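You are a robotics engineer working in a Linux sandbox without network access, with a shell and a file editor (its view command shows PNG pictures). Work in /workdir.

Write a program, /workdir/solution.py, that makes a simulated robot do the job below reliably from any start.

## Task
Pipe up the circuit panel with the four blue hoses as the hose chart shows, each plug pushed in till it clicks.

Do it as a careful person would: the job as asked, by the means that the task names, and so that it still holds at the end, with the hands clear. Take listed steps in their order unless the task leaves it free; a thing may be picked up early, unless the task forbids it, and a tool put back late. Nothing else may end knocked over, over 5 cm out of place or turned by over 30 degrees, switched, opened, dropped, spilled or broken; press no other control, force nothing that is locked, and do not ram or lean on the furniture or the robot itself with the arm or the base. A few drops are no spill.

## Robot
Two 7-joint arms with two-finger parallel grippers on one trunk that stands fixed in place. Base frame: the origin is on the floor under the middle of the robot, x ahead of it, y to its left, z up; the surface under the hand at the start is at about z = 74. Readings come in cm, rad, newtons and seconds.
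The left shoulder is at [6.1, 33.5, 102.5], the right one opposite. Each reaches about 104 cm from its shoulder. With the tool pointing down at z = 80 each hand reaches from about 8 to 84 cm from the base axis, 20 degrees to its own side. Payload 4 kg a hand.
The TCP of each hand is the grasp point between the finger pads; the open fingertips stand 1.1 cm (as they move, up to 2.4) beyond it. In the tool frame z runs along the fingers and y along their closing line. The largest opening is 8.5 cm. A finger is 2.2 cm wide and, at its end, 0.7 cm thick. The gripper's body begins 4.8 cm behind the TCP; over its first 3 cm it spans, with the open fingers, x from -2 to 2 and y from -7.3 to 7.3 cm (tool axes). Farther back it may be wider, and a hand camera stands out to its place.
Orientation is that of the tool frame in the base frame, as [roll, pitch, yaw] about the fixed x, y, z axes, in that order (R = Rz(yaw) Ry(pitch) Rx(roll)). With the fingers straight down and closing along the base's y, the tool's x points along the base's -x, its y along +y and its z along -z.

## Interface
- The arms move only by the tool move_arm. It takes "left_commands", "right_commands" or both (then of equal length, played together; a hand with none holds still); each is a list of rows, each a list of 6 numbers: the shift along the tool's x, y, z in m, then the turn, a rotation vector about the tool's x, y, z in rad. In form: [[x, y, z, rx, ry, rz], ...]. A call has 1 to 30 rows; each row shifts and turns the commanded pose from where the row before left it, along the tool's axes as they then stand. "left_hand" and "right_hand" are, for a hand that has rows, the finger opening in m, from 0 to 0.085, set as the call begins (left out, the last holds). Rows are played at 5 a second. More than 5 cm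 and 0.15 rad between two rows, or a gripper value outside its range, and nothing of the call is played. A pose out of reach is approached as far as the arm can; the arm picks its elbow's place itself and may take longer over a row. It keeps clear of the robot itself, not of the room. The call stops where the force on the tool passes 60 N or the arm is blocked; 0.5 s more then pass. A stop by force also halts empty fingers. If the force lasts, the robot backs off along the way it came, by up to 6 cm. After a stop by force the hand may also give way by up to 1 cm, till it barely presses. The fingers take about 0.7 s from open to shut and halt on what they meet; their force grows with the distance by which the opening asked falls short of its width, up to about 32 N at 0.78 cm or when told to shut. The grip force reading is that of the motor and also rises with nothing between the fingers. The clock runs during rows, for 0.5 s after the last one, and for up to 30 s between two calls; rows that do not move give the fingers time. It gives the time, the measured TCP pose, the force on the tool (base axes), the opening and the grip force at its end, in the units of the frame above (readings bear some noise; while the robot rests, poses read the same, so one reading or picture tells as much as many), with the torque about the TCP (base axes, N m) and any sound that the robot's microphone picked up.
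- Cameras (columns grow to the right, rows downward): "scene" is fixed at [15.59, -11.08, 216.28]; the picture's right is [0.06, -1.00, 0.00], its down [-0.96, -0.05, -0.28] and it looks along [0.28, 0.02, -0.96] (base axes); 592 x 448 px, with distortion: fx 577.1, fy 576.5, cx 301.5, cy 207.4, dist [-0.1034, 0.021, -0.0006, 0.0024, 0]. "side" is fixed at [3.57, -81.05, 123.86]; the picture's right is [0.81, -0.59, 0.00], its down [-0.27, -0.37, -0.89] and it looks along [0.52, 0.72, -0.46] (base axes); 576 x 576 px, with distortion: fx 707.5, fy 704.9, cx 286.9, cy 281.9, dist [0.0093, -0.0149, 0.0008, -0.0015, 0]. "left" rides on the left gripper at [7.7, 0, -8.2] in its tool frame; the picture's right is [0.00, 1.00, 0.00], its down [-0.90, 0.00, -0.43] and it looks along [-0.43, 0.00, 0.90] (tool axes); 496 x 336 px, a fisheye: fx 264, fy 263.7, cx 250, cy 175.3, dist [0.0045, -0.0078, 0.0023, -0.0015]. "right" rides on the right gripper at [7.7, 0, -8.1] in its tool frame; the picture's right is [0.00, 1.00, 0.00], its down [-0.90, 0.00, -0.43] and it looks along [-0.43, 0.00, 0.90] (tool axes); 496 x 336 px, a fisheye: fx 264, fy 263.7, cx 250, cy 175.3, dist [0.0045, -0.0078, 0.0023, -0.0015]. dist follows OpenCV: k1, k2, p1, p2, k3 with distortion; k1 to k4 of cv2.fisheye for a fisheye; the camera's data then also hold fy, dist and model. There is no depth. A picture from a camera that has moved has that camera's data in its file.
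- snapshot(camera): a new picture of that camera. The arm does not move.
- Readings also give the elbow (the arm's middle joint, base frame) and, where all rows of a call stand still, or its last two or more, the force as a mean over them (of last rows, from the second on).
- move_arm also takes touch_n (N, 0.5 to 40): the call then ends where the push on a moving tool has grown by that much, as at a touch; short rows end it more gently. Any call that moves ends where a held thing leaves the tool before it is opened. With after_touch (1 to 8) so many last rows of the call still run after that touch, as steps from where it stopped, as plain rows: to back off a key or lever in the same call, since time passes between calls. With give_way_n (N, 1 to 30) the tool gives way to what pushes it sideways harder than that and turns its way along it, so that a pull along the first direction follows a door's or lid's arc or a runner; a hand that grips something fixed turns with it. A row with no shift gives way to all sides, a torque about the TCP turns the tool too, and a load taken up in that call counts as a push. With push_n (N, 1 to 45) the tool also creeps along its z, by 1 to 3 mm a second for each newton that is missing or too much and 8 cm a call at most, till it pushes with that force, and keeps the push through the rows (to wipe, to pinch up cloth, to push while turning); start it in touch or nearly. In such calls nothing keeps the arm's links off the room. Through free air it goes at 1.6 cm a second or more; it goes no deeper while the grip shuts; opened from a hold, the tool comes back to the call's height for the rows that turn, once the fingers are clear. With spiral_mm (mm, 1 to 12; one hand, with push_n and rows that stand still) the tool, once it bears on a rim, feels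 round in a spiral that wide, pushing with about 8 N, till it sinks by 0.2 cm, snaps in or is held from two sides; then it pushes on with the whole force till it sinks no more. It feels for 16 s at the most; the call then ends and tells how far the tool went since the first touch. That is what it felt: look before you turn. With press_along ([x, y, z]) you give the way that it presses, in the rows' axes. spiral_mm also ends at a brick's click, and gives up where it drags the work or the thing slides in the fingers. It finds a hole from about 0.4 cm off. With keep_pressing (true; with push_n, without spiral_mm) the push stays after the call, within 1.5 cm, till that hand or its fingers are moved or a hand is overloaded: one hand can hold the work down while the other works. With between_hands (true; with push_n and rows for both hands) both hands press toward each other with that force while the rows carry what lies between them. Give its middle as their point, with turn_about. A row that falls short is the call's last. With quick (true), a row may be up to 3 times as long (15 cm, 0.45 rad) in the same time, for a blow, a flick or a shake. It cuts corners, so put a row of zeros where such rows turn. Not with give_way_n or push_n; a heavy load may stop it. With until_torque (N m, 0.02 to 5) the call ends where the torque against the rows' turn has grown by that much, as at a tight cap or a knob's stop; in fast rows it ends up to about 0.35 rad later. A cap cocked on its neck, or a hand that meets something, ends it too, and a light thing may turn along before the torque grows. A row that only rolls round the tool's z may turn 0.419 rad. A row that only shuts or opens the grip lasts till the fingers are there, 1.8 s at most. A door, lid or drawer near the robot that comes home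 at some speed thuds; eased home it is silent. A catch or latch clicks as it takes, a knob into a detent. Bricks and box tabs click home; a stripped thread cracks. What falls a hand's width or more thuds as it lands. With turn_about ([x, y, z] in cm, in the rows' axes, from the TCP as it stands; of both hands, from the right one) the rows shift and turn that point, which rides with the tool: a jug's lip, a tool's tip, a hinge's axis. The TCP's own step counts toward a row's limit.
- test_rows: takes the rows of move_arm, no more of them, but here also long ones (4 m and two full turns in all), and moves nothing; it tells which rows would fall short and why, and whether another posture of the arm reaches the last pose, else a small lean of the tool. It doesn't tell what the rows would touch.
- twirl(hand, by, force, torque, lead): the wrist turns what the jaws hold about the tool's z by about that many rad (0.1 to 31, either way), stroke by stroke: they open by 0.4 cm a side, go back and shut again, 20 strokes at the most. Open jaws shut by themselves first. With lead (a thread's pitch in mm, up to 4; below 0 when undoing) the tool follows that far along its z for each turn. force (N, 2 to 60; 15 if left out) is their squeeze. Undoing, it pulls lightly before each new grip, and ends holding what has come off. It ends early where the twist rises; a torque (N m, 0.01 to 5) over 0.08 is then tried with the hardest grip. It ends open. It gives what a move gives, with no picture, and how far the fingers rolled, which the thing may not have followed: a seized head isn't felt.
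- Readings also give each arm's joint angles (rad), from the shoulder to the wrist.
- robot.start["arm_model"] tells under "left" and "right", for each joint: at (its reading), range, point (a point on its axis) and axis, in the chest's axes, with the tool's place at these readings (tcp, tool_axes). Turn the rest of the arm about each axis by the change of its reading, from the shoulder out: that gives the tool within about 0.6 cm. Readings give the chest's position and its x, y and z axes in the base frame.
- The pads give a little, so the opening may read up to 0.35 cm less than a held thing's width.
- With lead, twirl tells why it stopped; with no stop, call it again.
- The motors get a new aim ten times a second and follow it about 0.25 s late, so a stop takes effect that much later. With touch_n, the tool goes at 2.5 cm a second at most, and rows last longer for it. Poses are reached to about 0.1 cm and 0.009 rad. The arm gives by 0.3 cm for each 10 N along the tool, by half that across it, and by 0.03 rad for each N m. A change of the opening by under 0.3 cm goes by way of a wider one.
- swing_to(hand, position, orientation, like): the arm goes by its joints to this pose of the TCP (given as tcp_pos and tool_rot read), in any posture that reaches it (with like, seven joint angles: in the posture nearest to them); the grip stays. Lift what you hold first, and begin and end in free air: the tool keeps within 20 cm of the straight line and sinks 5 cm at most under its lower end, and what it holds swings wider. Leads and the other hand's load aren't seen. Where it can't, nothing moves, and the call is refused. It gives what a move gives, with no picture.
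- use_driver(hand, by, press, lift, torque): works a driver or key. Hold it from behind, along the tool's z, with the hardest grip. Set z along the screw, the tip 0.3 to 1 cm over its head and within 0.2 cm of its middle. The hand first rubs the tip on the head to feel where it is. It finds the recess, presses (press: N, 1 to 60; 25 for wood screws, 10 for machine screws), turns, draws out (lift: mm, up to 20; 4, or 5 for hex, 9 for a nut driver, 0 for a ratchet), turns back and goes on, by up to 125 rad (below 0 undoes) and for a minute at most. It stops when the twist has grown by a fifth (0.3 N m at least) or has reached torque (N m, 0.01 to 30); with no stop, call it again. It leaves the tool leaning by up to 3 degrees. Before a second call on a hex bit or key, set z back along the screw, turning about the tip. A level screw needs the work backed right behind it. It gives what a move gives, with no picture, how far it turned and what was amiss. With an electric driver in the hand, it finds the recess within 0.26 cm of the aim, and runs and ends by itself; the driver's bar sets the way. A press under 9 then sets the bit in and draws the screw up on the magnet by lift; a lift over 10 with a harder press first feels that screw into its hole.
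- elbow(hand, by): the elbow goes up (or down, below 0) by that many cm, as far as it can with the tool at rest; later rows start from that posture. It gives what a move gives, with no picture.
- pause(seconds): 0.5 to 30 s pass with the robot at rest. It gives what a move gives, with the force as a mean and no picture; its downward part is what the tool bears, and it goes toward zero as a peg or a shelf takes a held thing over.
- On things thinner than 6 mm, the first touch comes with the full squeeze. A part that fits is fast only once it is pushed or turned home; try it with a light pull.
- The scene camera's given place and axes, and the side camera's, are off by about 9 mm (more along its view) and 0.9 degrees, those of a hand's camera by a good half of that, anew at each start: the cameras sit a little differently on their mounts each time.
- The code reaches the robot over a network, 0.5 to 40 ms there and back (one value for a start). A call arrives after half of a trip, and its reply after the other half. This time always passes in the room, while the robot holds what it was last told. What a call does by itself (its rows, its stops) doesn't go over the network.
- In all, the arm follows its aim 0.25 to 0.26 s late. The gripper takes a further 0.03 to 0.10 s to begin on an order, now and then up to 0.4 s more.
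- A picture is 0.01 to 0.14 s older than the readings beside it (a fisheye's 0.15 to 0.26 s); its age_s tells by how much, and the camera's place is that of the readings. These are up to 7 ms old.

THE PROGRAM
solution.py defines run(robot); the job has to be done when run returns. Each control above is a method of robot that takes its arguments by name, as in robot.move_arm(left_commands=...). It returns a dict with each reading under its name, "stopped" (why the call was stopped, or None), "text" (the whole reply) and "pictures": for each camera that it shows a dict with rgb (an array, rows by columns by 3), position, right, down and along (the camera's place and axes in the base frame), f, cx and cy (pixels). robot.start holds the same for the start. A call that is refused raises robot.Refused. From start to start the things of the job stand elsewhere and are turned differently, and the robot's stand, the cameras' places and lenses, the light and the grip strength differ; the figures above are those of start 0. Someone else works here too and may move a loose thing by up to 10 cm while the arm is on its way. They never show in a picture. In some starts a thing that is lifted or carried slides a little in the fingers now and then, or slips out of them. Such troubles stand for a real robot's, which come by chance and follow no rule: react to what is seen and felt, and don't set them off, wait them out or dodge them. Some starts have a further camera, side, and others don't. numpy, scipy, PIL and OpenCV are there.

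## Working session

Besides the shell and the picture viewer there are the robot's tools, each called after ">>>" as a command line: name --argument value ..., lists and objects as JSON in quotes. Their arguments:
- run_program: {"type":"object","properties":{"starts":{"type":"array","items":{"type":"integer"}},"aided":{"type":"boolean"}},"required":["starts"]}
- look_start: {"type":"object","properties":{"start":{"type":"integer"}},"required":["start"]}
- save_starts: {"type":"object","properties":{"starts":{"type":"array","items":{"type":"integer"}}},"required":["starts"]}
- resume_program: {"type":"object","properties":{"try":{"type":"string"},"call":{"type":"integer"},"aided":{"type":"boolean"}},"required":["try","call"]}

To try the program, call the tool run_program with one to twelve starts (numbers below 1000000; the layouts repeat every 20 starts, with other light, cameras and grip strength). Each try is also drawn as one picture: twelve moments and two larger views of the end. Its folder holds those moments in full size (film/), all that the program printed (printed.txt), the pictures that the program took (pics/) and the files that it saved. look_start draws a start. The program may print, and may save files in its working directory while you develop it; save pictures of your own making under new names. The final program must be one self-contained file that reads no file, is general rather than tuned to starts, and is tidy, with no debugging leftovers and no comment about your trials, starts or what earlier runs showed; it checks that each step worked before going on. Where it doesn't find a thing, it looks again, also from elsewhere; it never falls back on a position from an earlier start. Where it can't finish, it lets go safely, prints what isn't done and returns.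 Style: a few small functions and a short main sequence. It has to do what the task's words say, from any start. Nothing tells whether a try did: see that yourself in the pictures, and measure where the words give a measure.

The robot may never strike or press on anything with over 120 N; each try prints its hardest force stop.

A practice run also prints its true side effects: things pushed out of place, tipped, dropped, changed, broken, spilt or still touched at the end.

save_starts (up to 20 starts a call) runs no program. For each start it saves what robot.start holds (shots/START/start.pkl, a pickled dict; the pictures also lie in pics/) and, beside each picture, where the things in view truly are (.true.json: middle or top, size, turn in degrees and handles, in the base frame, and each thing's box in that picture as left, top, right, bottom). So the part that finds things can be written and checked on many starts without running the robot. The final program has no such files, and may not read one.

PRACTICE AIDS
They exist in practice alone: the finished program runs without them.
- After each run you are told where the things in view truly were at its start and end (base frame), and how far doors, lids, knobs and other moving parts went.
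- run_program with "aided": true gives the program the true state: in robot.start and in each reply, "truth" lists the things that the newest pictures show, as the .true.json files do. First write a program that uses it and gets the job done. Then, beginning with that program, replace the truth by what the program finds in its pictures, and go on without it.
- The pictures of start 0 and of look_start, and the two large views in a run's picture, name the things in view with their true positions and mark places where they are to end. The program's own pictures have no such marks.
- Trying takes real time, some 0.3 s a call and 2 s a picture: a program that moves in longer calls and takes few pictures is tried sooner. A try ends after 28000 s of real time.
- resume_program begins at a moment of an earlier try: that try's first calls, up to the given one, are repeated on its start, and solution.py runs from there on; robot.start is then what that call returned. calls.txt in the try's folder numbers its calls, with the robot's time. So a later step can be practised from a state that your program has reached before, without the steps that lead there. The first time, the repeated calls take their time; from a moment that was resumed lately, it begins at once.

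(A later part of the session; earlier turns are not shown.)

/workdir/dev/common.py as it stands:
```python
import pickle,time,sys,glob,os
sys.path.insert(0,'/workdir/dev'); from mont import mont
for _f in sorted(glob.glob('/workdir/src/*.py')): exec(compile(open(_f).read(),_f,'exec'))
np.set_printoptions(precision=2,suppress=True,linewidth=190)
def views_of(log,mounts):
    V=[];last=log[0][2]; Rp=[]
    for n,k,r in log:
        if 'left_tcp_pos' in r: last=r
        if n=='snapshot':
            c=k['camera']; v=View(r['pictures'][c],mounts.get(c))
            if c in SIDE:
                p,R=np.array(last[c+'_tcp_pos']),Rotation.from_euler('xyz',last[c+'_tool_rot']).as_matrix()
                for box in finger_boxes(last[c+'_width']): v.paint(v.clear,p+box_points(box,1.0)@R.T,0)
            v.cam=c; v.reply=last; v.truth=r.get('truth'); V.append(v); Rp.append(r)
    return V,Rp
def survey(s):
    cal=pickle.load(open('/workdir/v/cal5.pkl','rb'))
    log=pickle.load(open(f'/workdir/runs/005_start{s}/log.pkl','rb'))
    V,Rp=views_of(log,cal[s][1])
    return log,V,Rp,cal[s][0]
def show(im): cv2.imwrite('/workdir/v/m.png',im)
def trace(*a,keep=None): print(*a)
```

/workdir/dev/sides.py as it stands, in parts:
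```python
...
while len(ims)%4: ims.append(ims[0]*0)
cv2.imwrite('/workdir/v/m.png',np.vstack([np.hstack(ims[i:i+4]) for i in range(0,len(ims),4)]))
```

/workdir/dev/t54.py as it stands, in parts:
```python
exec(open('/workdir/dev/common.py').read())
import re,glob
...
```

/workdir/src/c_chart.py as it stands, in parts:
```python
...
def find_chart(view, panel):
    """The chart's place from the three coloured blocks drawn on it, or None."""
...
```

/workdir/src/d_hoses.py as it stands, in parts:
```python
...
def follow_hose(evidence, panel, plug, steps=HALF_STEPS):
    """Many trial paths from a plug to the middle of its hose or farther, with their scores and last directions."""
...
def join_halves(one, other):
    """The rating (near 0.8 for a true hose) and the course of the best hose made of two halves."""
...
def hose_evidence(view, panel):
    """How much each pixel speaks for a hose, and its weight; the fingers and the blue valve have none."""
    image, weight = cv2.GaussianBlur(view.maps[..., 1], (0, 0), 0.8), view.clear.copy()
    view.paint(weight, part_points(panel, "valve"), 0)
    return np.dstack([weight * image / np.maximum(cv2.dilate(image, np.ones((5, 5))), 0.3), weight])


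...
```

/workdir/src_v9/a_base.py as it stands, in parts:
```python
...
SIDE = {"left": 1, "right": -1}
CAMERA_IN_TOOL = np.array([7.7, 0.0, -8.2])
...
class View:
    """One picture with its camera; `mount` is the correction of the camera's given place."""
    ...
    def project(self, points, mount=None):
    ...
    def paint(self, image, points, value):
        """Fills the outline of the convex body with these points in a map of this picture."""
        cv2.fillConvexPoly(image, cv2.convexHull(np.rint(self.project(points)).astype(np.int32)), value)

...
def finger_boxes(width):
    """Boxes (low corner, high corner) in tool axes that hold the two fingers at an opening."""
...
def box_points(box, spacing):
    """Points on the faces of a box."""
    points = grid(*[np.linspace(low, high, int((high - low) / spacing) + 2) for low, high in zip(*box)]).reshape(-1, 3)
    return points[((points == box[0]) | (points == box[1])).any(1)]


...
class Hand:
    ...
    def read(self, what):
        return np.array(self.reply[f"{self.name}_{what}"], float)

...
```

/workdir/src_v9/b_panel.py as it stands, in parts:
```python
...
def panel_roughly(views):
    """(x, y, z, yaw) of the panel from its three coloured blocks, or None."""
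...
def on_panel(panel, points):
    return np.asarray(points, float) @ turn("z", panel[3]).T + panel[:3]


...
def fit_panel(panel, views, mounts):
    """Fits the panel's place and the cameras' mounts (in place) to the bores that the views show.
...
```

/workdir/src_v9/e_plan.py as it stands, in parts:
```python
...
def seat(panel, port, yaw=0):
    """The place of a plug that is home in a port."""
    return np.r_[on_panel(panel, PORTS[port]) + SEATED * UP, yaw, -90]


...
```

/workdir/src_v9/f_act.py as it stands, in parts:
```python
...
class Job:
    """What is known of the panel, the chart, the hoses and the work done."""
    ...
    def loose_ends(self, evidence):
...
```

>>> run_program --starts '[100,101,82,83,84,85,86,87,108,89,70,91]'

```text
start 100: the program ran to its end; ended at 789 s after 277 calls; force stops 0; side effects: none; picture: runs/032_start100/film.png
truly, at the start (base frame, cm): air hose middle [53.7, 35.9, 74.3]; hose plug middle [40.6, 34.7, 74.6], turned -74.0 degrees; hose plug middle [41.9, 30.0, 74.6], turned -74.0 degrees; air hose middle [50.2, 23.9, 74.3]; hose plug middle [37.1, 23.1, 74.6], turned -76.0 degrees; hose plug middle [38.3, 18.5, 74.6], turned -76.0 degrees; air hose middle [61.3, -35.7, 74.3]; hose plug middle [48.2, -36.5, 74.6], turned -76.0 degrees; hose plug middle [49.4, -41.1, 74.6], turned -76.0 degrees; air hose middle [48.2, -42.4, 74.3]; hose plug middle [35.2, -40.8, 74.6], turned -50.0 degrees; hose plug middle [38.2, -44.5, 74.6], turned -50.0 degrees
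truly, at the end (base frame, cm): air hose middle [58.2, -1.4, 85.3]; hose plug middle [47.1, -1.8, 81.0], turned -95.0 degrees; hose plug middle [57.8, 8.5, 81.4], turned -38.0 degrees; air hose middle [55.1, 1.1, 82.1]; hose plug middle [58.1, -3.5, 82.0], turned -59.0 degrees; hose plug middle [47.1, -6.8, 81.0], turned -8.0 degrees; air hose middle [54.8, -16.1, 81.4]; hose plug middle [47.1, -11.8, 81.0], turned -117.0 degrees; hose plug middle [47.1, -19.8, 80.4], turned 38.0 degrees; air hose middle [55.9, -26.3, 80.9]; hose plug middle [58.1, -16.5, 82.0], turned -115.0 degrees; hose plug middle [47.1, -25.8, 80.4], turned 5.0 degrees
REAR to A is done.
B to IN is done.
FRONT to OUT is done.
AIR to P is done.

start 101: the program ran to its end; ended at 868 s after 288 calls; force stops 0; side effects: none; picture: runs/032_start101/film.png
truly, at the start (base frame, cm): air hose middle [54.1, 24.1, 74.4]; hose plug middle [44.8, 33.5, 74.7], turned -124.0 degrees; hose plug middle [42.0, 29.2, 74.7], turned -119.0 degrees; air hose middle [45.7, 28.4, 74.7]; hose plug middle [33.5, 26.3, 74.6], turned 95.0 degrees; hose plug middle [34.4, 21.8, 74.6], turned 120.0 degrees; air hose middle [41.5, -37.9, 74.3]; hose plug middle [30.3, -30.7, 74.6], turned -113.0 degrees; hose plug middle [28.8, -35.4, 74.6], turned -113.0 degrees; air hose middle [54.0, -41.9, 74.4]; hose plug middle [41.4, -46.2, 74.7], turned -66.0 degrees; hose plug middle [44.0, -50.3, 74.6], turned -59.0 degrees; hose chart middle [77.4, -16.8, 87.3], turned -106.0 degrees
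truly, at the end (base frame, cm): air hose middle [44.9, -6.7, 83.5]; hose plug middle [53.1, -3.5, 82.0], turned -68.0 degrees; hose plug middle [42.1, -6.8, 81.0], turned -158.0 degrees; air hose middle [49.8, 6.8, 81.5]; hose plug middle [52.8, 8.5, 81.4], turned -144.0 degrees; hose plug middle [42.1, -1.8, 81.0], turned 52.0 degrees; air hose middle [49.3, -17.3, 82.4]; hose plug middle [42.1, -19.9, 80.5], turned -127.0 degrees; hose plug middle [42.1, -11.8, 81.0], turned -135.0 degrees; air hose middle [52.3, -25.3, 81.2]; hose plug middle [53.1, -16.5, 82.0], turned -149.0 degrees; hose plug middle [42.1, -25.8, 80.4], turned 53.0 degrees
FRONT to OUT is done.
B to IN is done.
REAR to A is done.
AIR to P is done.

start 82: the program ran to its end; ended at 739 s after 258 calls; force stops 0; side effects: none; picture: runs/032_start82/film.png
truly, at the start (base frame, cm): air hose middle [54.8, 42.4, 74.3]; hose plug middle [42.5, 46.9, 74.6], turned -100.0 degrees; hose plug middle [41.7, 42.2, 74.6], turned -100.0 degrees; air hose middle [34.2, 28.5, 74.3]; hose plug middle [27.5, 24.2, 74.6], turned -116.0 degrees; hose plug middle [25.4, 19.9, 74.6], turned -116.0 degrees; air hose middle [52.5, -35.2, 74.3]; hose plug middle [42.6, -26.5, 74.7], turned -121.0 degrees; hose plug middle [40.1, -30.6, 74.6], turned -121.0 degrees; air hose middle [36.4, -23.4, 74.9]; hose plug middle [23.8, -23.8, 74.6], turned -79.0 degrees; hose plug middle [24.7, -28.5, 74.6], turned -79.0 degrees; hose chart middle [72.8, -1.4, 87.3], turned -102.0 degrees; light switch rocker middle [88.5, 42.0, 114.3], turned to 7.0 degrees (shut -7.0, open 7.0)
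truly, at the end (base frame, cm): air hose middle [38.9, 13.3, 81.5]; hose plug middle [47.8, 18.5, 81.4], turned -9.0 degrees; hose plug middle [37.1, 8.2, 81.0], turned -68.0 degrees; air hose middle [45.7, 8.2, 79.2]; hose plug middle [37.1, 3.2, 81.0], turned 172.0 degrees; hose plug middle [48.1, 6.5, 82.0], turned 128.0 degrees; air hose middle [39.8, -13.4, 82.4]; hose plug middle [37.1, -15.8, 80.4], turned -66.0 degrees; hose plug middle [48.1, -6.4, 82.1], turned -173.0 degrees; air hose middle [40.7, -5.5, 80.0]; hose plug middle [37.2, -1.8, 81.0], turned -97.0 degrees; hose plug middle [37.1, -9.7, 80.4], turned -143.0 degrees; orange t-shirt middle [45.2, -75.9, 78.0]
truly, parts that move: light switch rocker turns from -7 (shut) to 7 (open) degrees: 7 at the start, 7 to 7 on the way, 7 at the end
FRONT to OUT is done.
B to IN is done.
REAR to A is done.
AIR to P is done.

start 83: the program ran to its end; ended at 758 s after 261 calls; force stops 0; side effects: none; picture: runs/032_start83/film.png
truly, at the start (base frame, cm): air hose middle [56.2, 31.4, 74.3]; hose plug middle [45.4, 38.8, 74.6], turned -114.0 degrees; hose plug middle [43.4, 34.4, 74.6], turned -113.0 degrees; air hose middle [42.8, 21.5, 74.3]; hose plug middle [31.1, 23.2, 74.6], turned -107.0 degrees; hose plug middle [29.7, 18.6, 74.6], turned -107.0 degrees; air hose middle [46.6, -28.0, 74.3]; hose plug middle [33.2, -27.3, 74.6], turned -74.0 degrees; hose plug middle [34.4, -31.9, 74.6], turned -74.0 degrees; air hose middle [45.2, -45.3, 74.3]; hose plug middle [32.9, -40.6, 74.6], turned -100.0 degrees; hose plug middle [32.1, -45.4, 74.6], turned -100.0 degrees; hose chart middle [75.9, -4.3, 87.3], turned -98.0 degrees
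truly, at the end (base frame, cm): air hose middle [52.4, 4.5, 88.8]; hose plug middle [52.8, 13.5, 81.4], turned -45.0 degrees; hose plug middle [42.1, 3.1, 81.1], turned -73.0 degrees; air hose middle [47.6, -3.1, 82.0]; hose plug middle [42.1, -1.8, 81.0], turned 177.0 degrees; hose plug middle [53.1, 1.5, 82.0], turned -9.0 degrees; air hose middle [45.4, -14.0, 80.6]; hose plug middle [42.1, -14.8, 80.4], turned -89.0 degrees; hose plug middle [42.1, -6.8, 81.0], turned -136.0 degrees; air hose middle [53.2, -19.5, 81.5]; hose plug middle [53.1, -11.5, 82.0], turned -114.0 degrees; hose plug middle [42.1, -20.8, 80.4], turned 53.0 degrees
FRONT to OUT is done.
B to IN is done.
REAR to A is done.
AIR to P is done.

start 84: the program ran to its end; ended at 739 s after 258 calls; force stops 0; side effects: none; picture: runs/032_start84/film.png
truly, at the start (base frame, cm): air hose middle [49.4, 43.9, 74.3]; hose plug middle [36.5, 46.6, 74.6], turned -91.0 degrees; hose plug middle [36.4, 41.8, 74.6], turned -91.0 degrees; air hose middle [50.7, 32.6, 74.3]; hose plug middle [38.2, 36.5, 74.6], turned -97.0 degrees; hose plug middle [37.6, 31.7, 74.6], turned -97.0 degrees; air hose middle [49.6, -24.5, 74.3]; hose plug middle [36.7, -27.9, 74.6], turned -58.0 degrees; hose plug middle [39.2, -32.0, 74.7], turned -58.0 degrees; air hose middle [35.8, -32.9, 74.3]; hose plug middle [25.3, -24.4, 74.6], turned -98.0 degrees; hose plug middle [24.6, -29.1, 74.6], turned -98.0 degrees; hose chart middle [75.4, -0.6, 87.3], turned -92.0 degrees
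truly, at the end (base frame, cm): air hose middle [43.8, 11.1, 81.8]; hose plug middle [37.1, 8.2, 81.0], turned -174.0 degrees; hose plug middle [47.8, 18.5, 81.4], turned -13.0 degrees; air hose middle [45.2, 10.7, 82.1]; hose plug middle [48.1, 6.5, 82.0], turned -46.0 degrees; hose plug middle [37.1, 3.2, 81.0], turned -67.0 degrees; air hose middle [41.2, -9.6, 80.9]; hose plug middle [37.1, -1.8, 81.0], turned 8.0 degrees; hose plug middle [37.1, -9.8, 80.4], turned -135.0 degrees; air hose middle [47.7, -15.8, 83.5]; hose plug middle [37.1, -15.8, 80.4], turned -158.0 degrees; hose plug middle [48.1, -6.5, 82.0], turned -136.0 degrees; orange t-shirt middle [45.2, -75.9, 78.0]
B to IN is done.
REAR to A is done.
FRONT to OUT is done.
AIR to P is done.

start 85: the program ran to its end; ended at 2479 s after 668 calls; force stops 0; side effects: none; picture: runs/032_start85/film.png
truly, at the start (base frame, cm): air hose middle [39.0, 39.3, 74.3]; hose plug middle [28.1, 46.7, 74.6], turned -114.0 degrees; hose plug middle [26.2, 42.3, 74.6], turned -114.0 degrees; air hose middle [32.4, 27.5, 74.3]; hose plug middle [24.1, 19.8, 74.6], turned -62.0 degrees; hose plug middle [26.4, 15.5, 74.6], turned -62.0 degrees; air hose middle [53.6, -24.8, 74.3]; hose plug middle [40.6, -26.4, 74.6], turned -72.0 degrees; hose plug middle [42.0, -30.9, 74.6], turned -72.0 degrees; air hose middle [45.1, -36.0, 74.3]; hose plug middle [32.1, -34.3, 74.6], turned -87.0 degrees; hose plug middle [32.4, -39.1, 74.6], turned -87.0 degrees; hose chart middle [71.6, -3.8, 87.3], turned -72.0 degrees; light switch rocker middle [88.5, 42.0, 114.3], turned to 7.0 degrees (shut -7.0, open 7.0)
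truly, at the end (base frame, cm): air hose middle [40.8, 16.4, 82.1]; hose plug middle [37.1, 8.2, 81.0], turned 143.0 degrees; hose plug middle [47.7, 18.6, 81.6], turned -26.0 degrees; air hose middle [33.7, -2.6, 78.3]; hose plug middle [37.1, 3.2, 81.0], turned 155.0 degrees; hose plug middle [30.3, -19.8, 74.6], turned -158.0 degrees; air hose middle [42.2, -3.6, 79.8]; hose plug middle [37.2, -9.7, 80.6], turned -140.0 degrees; hose plug middle [37.1, -1.8, 81.0], turned -117.0 degrees; air hose middle [43.9, -3.5, 81.0]; hose plug middle [48.2, -6.5, 82.1], turned -135.0 degrees; hose plug middle [37.2, -15.7, 80.8], turned 25.0 degrees; orange t-shirt middle [45.2, -75.9, 78.0]
truly, parts that move: light switch rocker turns from -7 (shut) to 7 (open) degrees: 7 at the start, 7 to 7 on the way, 7 at the end
AIR to P is done.
REAR to A is NOT done: no plug in REAR.
B to IN is done.
FRONT to OUT is done.

start 86: the program ran to its end; ended at 751 s after 258 calls; force stops 0; side effects: none; picture: runs/032_start86/film.png
truly, at the start (base frame, cm): air hose middle [55.3, 45.4, 74.3]; hose plug middle [42.2, 46.4, 74.6], turned -84.0 degrees; hose plug middle [42.7, 41.6, 74.6], turned -84.0 degrees; air hose middle [54.0, 29.4, 74.3]; hose plug middle [41.7, 32.2, 74.6], turned -101.0 degrees; hose plug middle [40.7, 27.5, 74.6], turned -101.0 degrees; air hose middle [47.2, -34.7, 74.3]; hose plug middle [37.5, -25.8, 74.6], turned -122.0 degrees; hose plug middle [35.0, -29.8, 74.6], turned -122.0 degrees; air hose middle [44.4, -47.8, 74.3]; hose plug middle [34.0, -39.8, 74.6], turned -117.0 degrees; hose plug middle [31.9, -44.1, 74.6], turned -117.0 degrees; hose chart middle [68.6, -6.0, 87.3], turned -82.0 degrees
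truly, at the end (base frame, cm): air hose middle [39.0, 13.6, 81.4]; hose plug middle [47.8, 18.5, 81.4], turned -13.0 degrees; hose plug middle [37.1, 8.2, 81.0], turned -67.0 degrees; air hose middle [38.8, 2.8, 82.8]; hose plug middle [48.1, 6.5, 82.0], turned -50.0 degrees; hose plug middle [37.1, 3.2, 81.0], turned -157.0 degrees; air hose middle [40.3, -4.9, 80.1]; hose plug middle [37.2, -1.8, 81.1], turned -52.0 degrees; hose plug middle [37.1, -9.8, 80.4], turned -152.0 degrees; air hose middle [43.9, -9.4, 82.1]; hose plug middle [37.1, -15.8, 80.4], turned -158.0 degrees; hose plug middle [48.1, -6.5, 82.0], turned 16.0 degrees; orange t-shirt middle [45.2, -75.9, 78.0]
truly, parts that move: light switch rocker turns from -7 (shut) to 7 (open) degrees: 7 at the start, 7 to 7 on the way, 7 at the end
B to IN is done.
FRONT to OUT is done.
REAR to A is done.
AIR to P is done.

start 87: the program ran to its end; ended at 815 s after 277 calls; force stops 0; side effects: none; picture: runs/032_start87/film.png
truly, at the start (base frame, cm): air hose middle [51.9, 41.6, 74.3]; hose plug middle [38.8, 42.9, 74.6], turned -85.0 degrees; hose plug middle [39.3, 38.1, 74.6], turned -85.0 degrees; air hose middle [57.3, 31.5, 74.3]; hose plug middle [44.9, 35.9, 74.6], turned -98.0 degrees; hose plug middle [44.2, 31.1, 74.6], turned -98.0 degrees; air hose middle [52.1, -24.8, 74.3]; hose plug middle [38.8, -24.1, 74.6], turned -78.0 degrees; hose plug middle [39.8, -28.8, 74.7], turned -78.0 degrees; air hose middle [41.6, -30.9, 74.3]; hose plug middle [29.0, -27.3, 74.6], turned -53.0 degrees; hose plug middle [31.9, -31.2, 74.6], turned -53.0 degrees; hose chart middle [72.3, -7.1, 87.3], turned -83.0 degrees
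truly, at the end (base frame, cm): air hose middle [46.7, 18.6, 84.3]; hose plug middle [52.8, 18.5, 81.4], turned -33.0 degrees; hose plug middle [42.1, 8.2, 81.0], turned -112.0 degrees; air hose middle [48.4, 9.8, 81.2]; hose plug middle [42.1, 3.2, 81.0], turned 157.0 degrees; hose plug middle [53.1, 6.5, 82.0], turned -30.0 degrees; air hose middle [49.2, -4.0, 81.7]; hose plug middle [42.1, -9.8, 80.4], turned -131.0 degrees; hose plug middle [42.1, -1.8, 81.0], turned 53.0 degrees; air hose middle [46.0, -11.1, 82.8]; hose plug middle [42.1, -15.8, 80.4], turned -21.0 degrees; hose plug middle [53.1, -6.5, 82.0], turned -134.0 degrees
B to IN is done.
FRONT to OUT is done.
AIR to P is done.
REAR to A is done.

start 108: the program ran to its end; ended at 759 s after 258 calls; force stops 0; side effects: none; picture: runs/032_start108/film.png
truly, at the start (base frame, cm): air hose middle [52.1, 49.9, 74.3]; hose plug middle [39.0, 48.9, 74.6], turned -75.0 degrees; hose plug middle [40.2, 44.3, 74.6], turned -75.0 degrees; air hose middle [49.0, 38.9, 74.3]; hose plug middle [35.9, 37.9, 74.6], turned -75.0 degrees; hose plug middle [37.1, 33.3, 74.6], turned -75.0 degrees; air hose middle [54.9, -23.2, 74.3]; hose plug middle [42.0, -20.4, 74.6], turned -88.0 degrees; hose plug middle [42.1, -25.2, 74.6], turned -88.0 degrees; air hose middle [41.1, -32.4, 74.3]; hose plug middle [28.3, -29.1, 74.6], turned -94.0 degrees; hose plug middle [28.0, -33.9, 74.6], turned -94.0 degrees; hose chart middle [67.1, -0.6, 87.3], turned -101.0 degrees
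truly, at the end (base frame, cm): air hose middle [39.2, 19.0, 81.0]; hose plug middle [47.8, 23.5, 81.4], turned -10.0 degrees; hose plug middle [37.1, 13.2, 81.0], turned -68.0 degrees; air hose middle [37.2, 8.7, 82.3]; hose plug middle [48.1, 11.5, 82.0], turned -51.0 degrees; hose plug middle [37.1, 8.2, 81.0], turned -156.0 degrees; air hose middle [35.5, 2.1, 81.9]; hose plug middle [37.1, -4.8, 80.4], turned -172.0 degrees; hose plug middle [37.1, 3.2, 81.0], turned 29.0 degrees; air hose middle [47.4, -4.9, 81.0]; hose plug middle [37.1, -10.8, 80.4], turned 158.0 degrees; hose plug middle [48.1, -1.5, 82.0], turned -29.0 degrees; orange t-shirt middle [45.2, -70.9, 78.0]
FRONT to OUT is done.
B to IN is done.
AIR to P is done.
REAR to A is done.

start 89: the program ran to its end; ended at 1718 s after 497 calls; force stops 0; side effects: none; picture: runs/032_start89/film.png
truly, at the start (base frame, cm): air hose middle [49.3, 50.2, 74.3]; hose plug middle [37.0, 55.4, 74.6], turned -106.0 degrees; hose plug middle [36.7, 52.0, 74.7], turned -109.0 degrees; air hose middle [47.1, 46.6, 74.3]; hose plug middle [34.1, 45.6, 74.6], turned -74.0 degrees; hose plug middle [35.0, 41.6, 74.6], turned -79.0 degrees; air hose middle [53.3, -25.0, 74.3]; hose plug middle [43.4, -16.4, 74.6], turned -120.0 degrees; hose plug middle [41.0, -20.5, 74.6], turned -120.0 degrees; air hose middle [42.7, -13.5, 75.2]; hose plug middle [30.4, -17.9, 74.6], turned -56.0 degrees; hose plug middle [33.1, -21.9, 74.6], turned -56.0 degrees
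truly, at the end (base frame, cm): air hose middle [46.2, 27.7, 81.9]; hose plug middle [42.1, 18.2, 81.0], turned 159.0 degrees; hose plug middle [52.8, 28.5, 81.4], turned -30.0 degrees; air hose middle [44.7, 17.5, 82.9]; hose plug middle [53.1, 16.5, 82.0], turned 9.0 degrees; hose plug middle [42.1, 13.2, 81.0], turned 175.0 degrees; air hose middle [54.2, 0.4, 81.8]; hose plug middle [42.1, -5.8, 80.4], turned -175.0 degrees; hose plug middle [53.1, 3.5, 82.2], turned -10.0 degrees; air hose middle [48.7, 8.3, 81.2]; hose plug middle [42.2, 0.3, 80.5], turned -67.0 degrees; hose plug middle [42.1, 8.2, 81.0], turned -91.0 degrees; orange t-shirt middle [50.2, -65.9, 78.0]
REAR to A is done.
B to IN is done.
AIR to P is done.
FRONT to OUT is done.

start 70: the program ran to its end; ended at 1019 s after 323 calls; force stops 0; side effects: none; picture: runs/032_start70/film.png
truly, at the start (base frame, cm): air hose middle [44.3, 50.2, 74.3]; hose plug middle [31.2, 48.7, 74.6], turned -73.0 degrees; hose plug middle [32.6, 44.1, 74.6], turned -73.0 degrees; air hose middle [39.3, 32.1, 74.3]; hose plug middle [26.7, 35.1, 74.6], turned -96.0 degrees; hose plug middle [26.1, 30.3, 74.6], turned -96.0 degrees; air hose middle [37.4, -18.0, 74.3]; hose plug middle [23.9, -18.9, 74.6], turned -57.0 degrees; hose plug middle [26.6, -22.9, 74.6], turned -57.0 degrees; air hose middle [41.8, -43.8, 74.3]; hose plug middle [32.3, -34.7, 74.6], turned -123.0 degrees; hose plug middle [29.7, -38.7, 74.6], turned -123.0 degrees; hose chart middle [67.9, -2.4, 87.3], turned -104.0 degrees
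truly, at the end (base frame, cm): air hose middle [39.1, 18.7, 81.5]; hose plug middle [47.8, 23.5, 81.4], turned -19.0 degrees; hose plug middle [37.1, 13.2, 81.0], turned -68.0 degrees; air hose middle [44.3, 15.8, 81.9]; hose plug middle [48.1, 11.5, 82.0], turned -64.0 degrees; hose plug middle [37.1, 8.2, 81.0], turned -68.0 degrees; air hose middle [39.9, -1.2, 80.4]; hose plug middle [37.1, -4.8, 80.4], turned -112.0 degrees; hose plug middle [37.1, 3.2, 81.0], turned 17.0 degrees; air hose middle [48.1, -5.3, 80.9]; hose plug middle [37.1, -10.8, 80.4], turned 159.0 degrees; hose plug middle [48.1, -1.5, 82.0], turned -49.0 degrees; orange t-shirt middle [45.2, -70.9, 78.0]
FRONT to OUT is done.
B to IN is done.
AIR to P is done.
REAR to A is done.

start 91: the program ran to its end; ended at 751 s after 260 calls; force stops 0; side effects: none; picture: runs/032_start91/film.png
truly, at the start (base frame, cm): air hose middle [51.6, 32.7, 74.3]; hose plug middle [38.4, 32.2, 74.6], turned -77.0 degrees; hose plug middle [39.5, 27.6, 74.6], turned -77.0 degrees; air hose middle [39.9, 20.4, 74.3]; hose plug middle [27.4, 24.6, 74.6], turned -98.0 degrees; hose plug middle [26.7, 19.9, 74.6], turned -98.0 degrees; air hose middle [46.0, -34.7, 74.3]; hose plug middle [32.6, -34.8, 74.6], turned -71.0 degrees; hose plug middle [34.2, -39.3, 74.6], turned -71.0 degrees; air hose middle [42.7, -49.9, 74.3]; hose plug middle [29.6, -49.2, 74.6], turned -83.0 degrees; hose plug middle [30.2, -53.9, 74.6], turned -83.0 degrees; hose chart middle [68.3, -13.1, 87.3], turned -100.0 degrees
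truly, at the end (base frame, cm): air hose middle [41.9, 0.4, 82.9]; hose plug middle [37.1, -1.8, 81.0], turned 171.0 degrees; hose plug middle [47.8, 8.5, 81.4], turned -12.0 degrees; air hose middle [46.4, -1.5, 81.4]; hose plug middle [37.1, -6.8, 81.0], turned 111.0 degrees; hose plug middle [48.1, -3.5, 82.0], turned -73.0 degrees; air hose middle [41.4, -19.1, 80.9]; hose plug middle [37.1, -19.8, 80.4], turned -68.0 degrees; hose plug middle [37.1, -11.8, 81.0], turned -134.0 degrees; air hose middle [47.7, -23.6, 81.5]; hose plug middle [48.1, -16.5, 82.0], turned -100.0 degrees; hose plug middle [37.1, -25.8, 80.4], turned 52.0 degrees
FRONT to OUT is done.
B to IN is done.
REAR to A is done.
AIR to P is done.
```

```bash
cd /workdir; ls runs/032_start85 runs/032_start85/film; ls runs/032_start85/pics | wc -l; ls runs/032_start85/pics | head -12; sed -n 36,60p runs/032_start85/calls.txt; cat runs/032_start85/pics/$(ls runs/032_start85/pics | grep json | tail -1) | head -c 900
```

```text
runs/032_start85:
calls.txt
film
film.png
pics
printed.txt
solution.py

runs/032_start85/film:
00_0s.png
01_59s.png
02_113s.png
03_208s.png
04_347s.png
05_560s.png
06_783s.png
07_1108s.png
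08_1369s.png
09_1708s.png
10_2013s.png
11_2479s.png
360
000_left.json
000_left.png
000_right.json
000_right.png
000_scene.json
000_scene.png
000_side.json
000_side.png
004_left.json
004_left.png
007_left.json
007_left.png
36 91.5 s move_arm
37 92.8 s move_arm
38 93.8 s move_arm
39 94.7 s move_arm
40 99.1 s move_arm
41 113.1 s swing_to
42 113.1 s test_rows
43 118.7 s pause
44 123.4 s move_arm
45 124.5 s move_arm
46 124.6 s snapshot
47 124.7 s test_rows
48 126.4 s move_arm
49 130.7 s move_arm
50 131.7 s move_arm
51 133.3 s move_arm
52 139.8 s move_arm
53 146.3 s move_arm
54 150.7 s move_arm
55 152.0 s move_arm
56 155.8 s swing_to
57 155.8 s snapshot
58 165.4 s swing_to
59 165.4 s snapshot
60 169.1 s swing_to
{"position": [46.24, -14.03, 110.16], "right": [0.0312, 0.9494, 0.3125], "down": [0.999, -0.0397, 0.0206], "along": [0.032, 0.3115, -0.9497], "f": 264.0, "cx": 250.0, "cy": 175.3, "fy": 263.7, "dist": [0.0045, -0.0078, 0.0023, -0.0015], "model": "fisheye", "age_s": 0.206}
```

View /workdir/runs/032_start85/film.png

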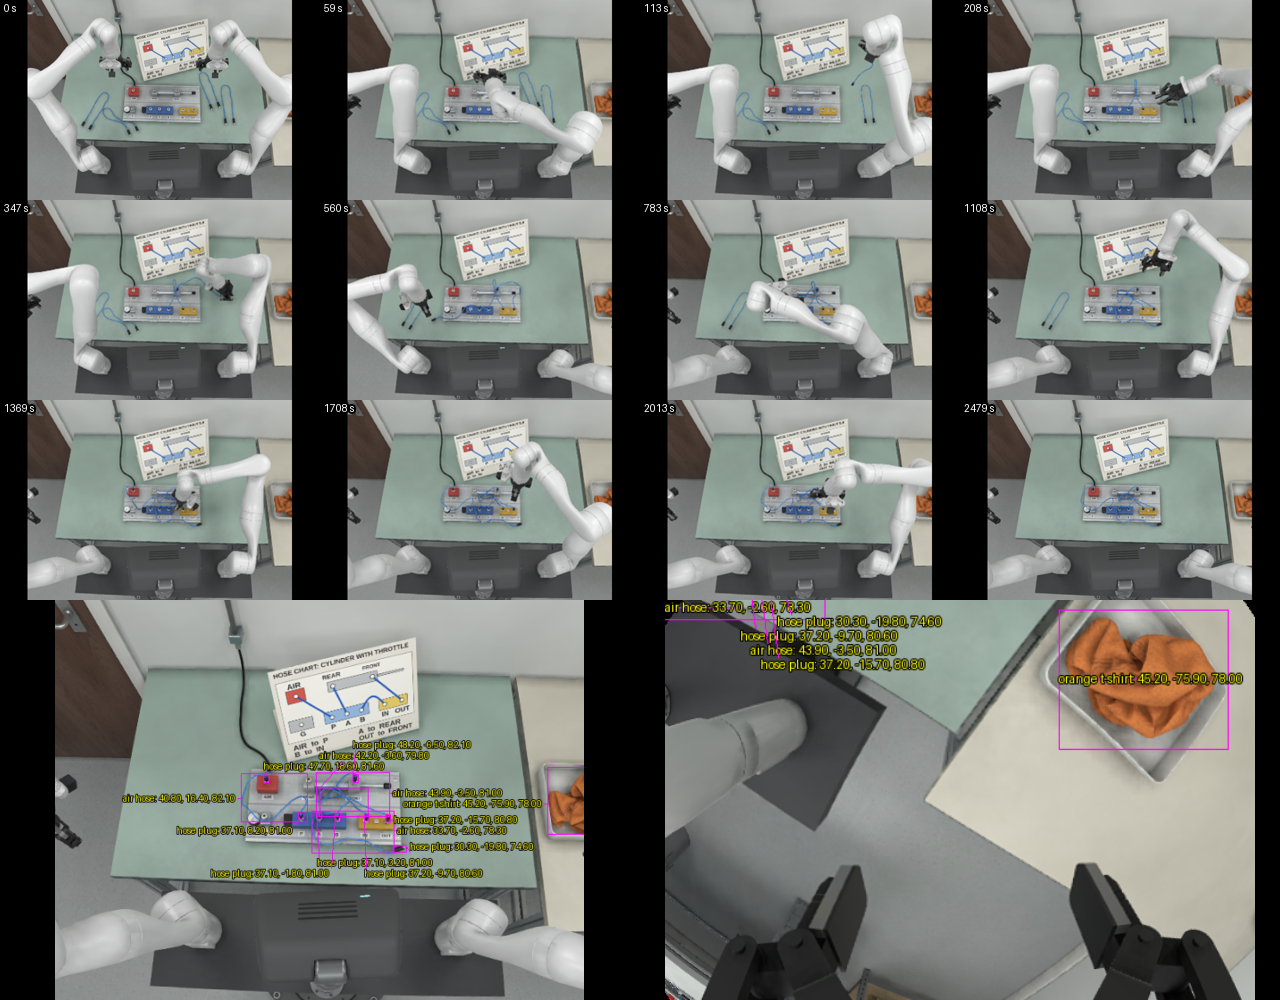

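```bash
cd /workdir; python - <<'E'
import re
L=[l.split() for l in open('runs/032_start85/calls.txt')]
ab={'swing_to':'S','move_arm':'m','snapshot':'o','test_rows':'t','pause':'P'}
s=''
for l in L:
    if not l[0].isdigit(): continue
    s+=ab.get(l[3],'?')+('!' if len(l)>4 else '')
    if int(l[0])%20==0: s+=f' [{l[0]} {float(l[1]):.0f}s] '
print(s)
E
ls runs/032_start85/pics/*.png | xargs -n1 basename | sed 's/.png//; s/_left/L/; s/_right/R/' | tr '\n' ' '
cat > dev/pics.py <<'E'
# pics.py RUN cols scale n,n,n  (first picture at or after call n)
import sys,glob,cv2,numpy as np,os
run,cols,sc=sys.argv[1],int(sys.argv[2]),float(sys.argv[3]); F=sorted(glob.glob(f'/workdir/runs/{run}/pics/*.png')); ims=[]
for n in sys.argv[4].split(','):
    f=next(f for f in F if int(os.path.basename(f)[:3])>=int(n)); im=cv2.resize(cv2.imread(f),(int(496*sc),int(336*sc)),interpolation=cv2.INTER_CUBIC if sc>1 else cv2.INTER_AREA)
    cv2.putText(im,os.path.basename(f)[:-4],(4,14),0,0.5,(0,0,255),1); ims.append(im)
while len(ims)%cols: ims.append(np.zeros_like(ims[0]))
cv2.imwrite('/workdir/v/m.png',np.vstack([np.hstack(ims[i:i+cols]) for i in range(0,len(ims),cols)]))
E
```

```text
SSoSoSoSoSoSSoSoSoSo [20 44s] SoSomSoSoSoStmommmmm [40 99s] StPmmotmmmmmmmmSoSoS [60 169s] oStmommmmmmotmmmmmmm [80 219s] mSoSoSoStmommmmmStPm [100 286s] motmmmmmmmmSoSoSoStm [120 343s] ommmmmmotmmmmmmmSmSo [140 392s] SoSoStmommmmmSStPmmo [160 450s] tmmmmmmmmSoSoSoSmSoS [180 530s] oSoSStmommmmmmmmmSmS [200 626s] oSoSomSoSoSoStmmmmmm [220 726s] mmmmSmSoSoSoSmSoSoSo [240 795s] mSoSoSomSoSoSoSStmmm [260 909s] mmmmmmmSoSoSomSoSoSo [280 978s] mSoSoSoSmSoSoSoStmmm [300 1077s] mmmmmSoSoSoSmSoSoSoS [320 1160s] tmommmmmStPmmotmmmmm [340 1216s] mmmSoSoSoStmommmmmmo [360 1264s] tmmmmmmmmSoSoSoSmSoS [380 1336s] oSoStmmmmmmmmmSmSoSo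 [400 1396s] SoSmSoSoSomSoSoSomSo [420 1489s] SoSoSStmmmmmmmmmmSoS [440 1564s] oSomSoSoSoStmmmmmmmm [460 1637s] mmmSoSoSoSmSoSoSoStm [480 1709s] mmmmmmmmSmSoSoSoSmSo [500 1772s] SoSomSoSoSoSStmmmmmm [520 1852s] mmmSmSoSoSomSoSoSomS [540 1939s] oSoSomSoSoSomSoSoSom [560 2025s] SoSoSomSoSoSomSoSoSo [580 2113s] mSoSoSomSoSoSomSoSoS [600 2213s] omSoSoSoStmmmmmmmmmS [620 2299s] mSoSoSoSmSoSoSomSoSo [640 2381s] SoStmmmmmmmmSoSoSomS [660 2451s] oSoSoSS
000L 000R 000_scene 000_side 004L 007L 009L 012L 015L 019R 021R 024R 026R 029R 032R 036R 039R 041R 046R 061R 075R 078R 080R 085R 093R 106R 108R 111R 116R 128R 141R 144R 146R 150R 158R 172L 174L 176L 181L 195L 207L 210L 212L 216R 219R 221R 227L 241R 244R 246R 249R 251R 254R 272L 274L 276L 281R 283R 285R 288R 291R 293R 296R 298R 300R 316L 319L 321L 324L 326L 328L 332L 334L 336L 340R 342R 345R 357R 359R 362R 366L 368L 370L 374L 386L 398L 400L 402L 406L 413L 425L 427L 429L 433R 435R 437R 453L 455L 457L 461R 463R 465R 469R 471R 473R 476R 478R 480R 496L 498L 500L 503L 505L 507L 523L 525L 527L 531R 533R 535R 551L 553L 555L 559R 561R 563R 567R 569R 571R 587R 589R 591R 595R 597R 599R 602R 604R 606R 609R 611R 613R 616R 619R 621R 624R 626R 628R 631R 633R 635R 638R 640R 642R 646R 648R 650R 653R 655R 657R 660R 662R 664R 667R 670R 672R 687L 689L 691L 695R 697R 699R 703R 705R 707R 719R 721R 723R 726R 728R 730R 
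```

```bash
cd /workdir; python dev/pics.py 032_start85 3 0.9 172,207,216,227,241,249,272,281,296,316,332,340
```

```text
(no output)
```

View /workdir/v/m.png

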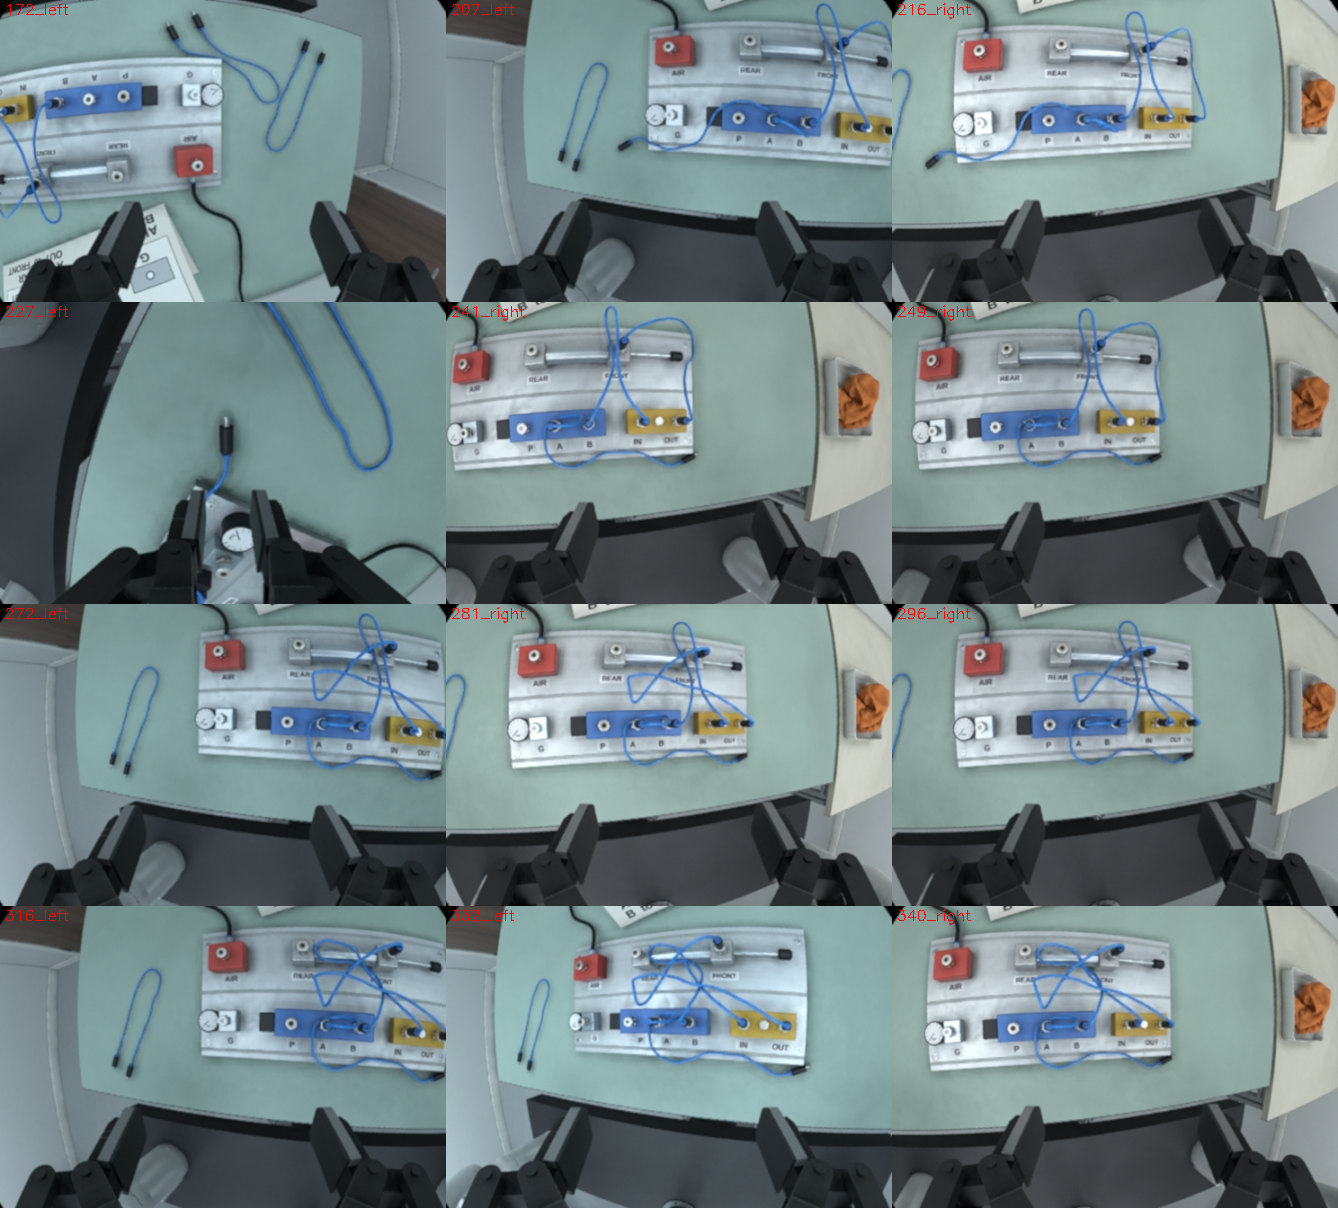

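```bash
cd /workdir; cat > dev/frompics.py <<'E'
exec(open('/workdir/dev/common.py').read())
import json
VERB='-v' in sys.argv
def trace(*a,keep=None):
    if VERB or a[0]=='survey': print(*a)
def load(run):
    out={}
    for f in sorted(glob.glob(f'/workdir/runs/{run}/pics/*.png')):
        n,c=os.path.basename(f)[:-4].split('_')
        if c not in SIDE or int(n)==0: continue
        d=json.load(open(f[:-4]+'.json')); d['rgb']=np.ascontiguousarray(cv2.imread(f)[...,::-1]); out[int(n)]=(c,d)
    return out
RC=np.array([[0,1,0],[-0.9,0,-0.43],[-0.43,0,0.9]]).T; RC/=np.linalg.norm(RC,axis=0)
def mkview(c,d,mounts,width=8.5):
    v=View(d,mounts[c]); p,Rc=v.given; R=Rc@RC.T; t=p-R@CAMERA_IN_TOOL
    for box in finger_boxes(width): v.paint(v.clear,t+box_points(box,1.0)@R.T,0)
    v.cam=c; return v
def calibrate(run,P):
    f=f'/workdir/runs/{run}/cal.pkl'
    if os.path.exists(f): return pickle.load(open(f,'rb'))
    mounts={c:np.zeros(6) for c in SIDE}; N=sorted(P); V=[mkview(*P[n],mounts) for n in N[:10]]
    panel=panel_roughly(V[:5]); panel,_=fit_panel(panel,V[:5],[mounts['left']]); panel,b=fit_panel(panel,V,[mounts['left'],mounts['right']])
    chart=find_chart(mkview(*P[N[10]],mounts),panel); pickle.dump((panel,mounts,chart),open(f,'wb')); return panel,mounts,chart
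PAIRS=[('AIR','P'),('REAR','A'),('B','IN'),('FRONT','OUT')]
class Fake: Refused=ValueError
def job_at(run,P,n,seated,focus):
    panel,mounts,chart=calibrate(run,P); N=sorted(P); i=N.index(n)
    r=Fake(); r.start=pickle.load(open('/workdir/runs/029_start65/log.pkl','rb'))[0][2] if not hasattr(Fake,'start') else Fake.start; Fake.start=r.start
    job=Job(r); job.panel,job.chart,job.pairs,job.seated=panel,chart,PAIRS,set(seated); job.focus=on_panel(panel,[*focus,0])
    job.views=[mkview(*P[k],mounts) for k in N[i:i+3]]; return job
def think(job):
    evidence=[(view,hose_evidence(view,job.panel)) for view in job.views]
    job.loops=[join_halves(*(follow_hose(evidence,job.panel,seat(job.panel,port)) for port in pair))[1] for pair in job.pairs if job.seated>=set(pair)]
    job.ends=list(job.loose_ends(evidence))
def rel(job,p): return None if p is None else (p-[*job.panel[:3],0,0][:len(p)]).round(1)
def draw(job,sc=1.3):
    ims=[]
    for v in job.views:
        im=cv2.resize(v.rgb[...,::-1],None,fx=sc,fy=sc,interpolation=cv2.INTER_CUBIC)
        for c,col in [(l,(0,200,0)) for l in job.loops]+[(e.course,(0,0,255) if e.port else (255,0,255)) for e in job.ends]:
            for u in v.project(c): cv2.circle(im,tuple(np.rint((u+0.5)*sc-0.5).astype(int)),1,col,-1)
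        for e in job.ends:
            if e.plug is not None: cv2.circle(im,tuple(np.rint(v.project(e.plug[:3])*sc).astype(int)),9,(0,255,255),1)
        ims.append(im)
    return ims
E
cat > dev/t64.py <<'E'
exec(open('/workdir/dev/frompics.py').read())
run='032_start85'; P=load(run); print(calibrate(run,P)); VERB=True; ims=[]
for n,focus in ((207,(-8,24)),(216,(-8,24)),(241,(-8,-24)),(249,(-8,-24)),(272,(0,0)),(281,(0,-10))):
    job=job_at(run,P,n,{'A','B','IN','OUT','FRONT'},focus); think(job)
    print(n,[(rel(job,e.plug),e.port,rel(job,e.course[0])) for e in job.ends]); 
    if n in(207,241): ims+=draw(job)
cv2.imwrite('v/m.png',np.hstack([np.vstack(ims[:3]),np.vstack(ims[3:])]))
E
python dev/t64.py
```

```text
(array([37.14,  3.26, 74.14,  0.09]), {'left': array([-0.27,  0.07,  0.26, -0.  ,  0.01, -0.  ]), 'right': array([-0.3 ,  0.1 , -0.53,  0.  ,  0.  ,  0.01])}, array([62.74, -6.7 , 17.4 ]))
ratings {(0, 1): 0.32, (0, 2): -0.12, (1, 2): -0.13, (2, 3): -0.06}
207 [(array([-10.7,  38.8,   0.7, 156.2,   0. ]), None, array([-9.2, 38.1,  0.7])), (array([ -8.7,  43.2,   0.7, 156.8,   0. ]), None, array([-7.2, 42.5,  0.7])), (array([ -5.7,  26.1,   0.7, 120. ,   0. ]), None, array([-4.9, 24.6,  0.7])), (None, 'A', array([  2. , -10.8,  11.4]))]
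ratings {(0, 1): 0.16}
216 [(array([ -5.6,  26.1,   0.7, 119.5,   0. ]), 'A', array([-4.8, 24.6,  0.7]))]
ratings {(0, 1): -0.06}
241 [(array([ -6.8, -22.6,   0.7, 290.6,   0. ]), None, array([ -7.4, -21. ,   0.7])), (None, 'A', array([ 10.7, -22. ,   2.9]))]
ratings {(0, 1): -0.08}
249 [(array([ -6.8, -22.6,   0.7, 291.8,   0. ]), None, array([ -7.4, -21.1,   0.7])), (None, 'A', array([ 11.1, -22.7,   2.3]))]
ratings {(0, 1): 0.31, (0, 2): -0.13, (1, 2): -0.09}
272 [(array([-10.6,  38.9,   0.7, 156.5,   0. ]), None, array([-9.1, 38.2,  0.7])), (array([ -8.7,  43.3,   0.7, 156.2,   0. ]), None, array([-7.2, 42.6,  0.7])), (array([ -6.9, -22.5,   0.7, 290. ,   0. ]), None, array([ -7.5, -21. ,   0.7])), (None, 'A', array([  1.7, -10.6,  10.5]))]
ratings {(0, 1): 0.03}
281 [(array([ -6.8, -22.7,   0.7, 290.1,   0. ]), 'A', array([ -7.4, -21.1,   0.7]))]
```

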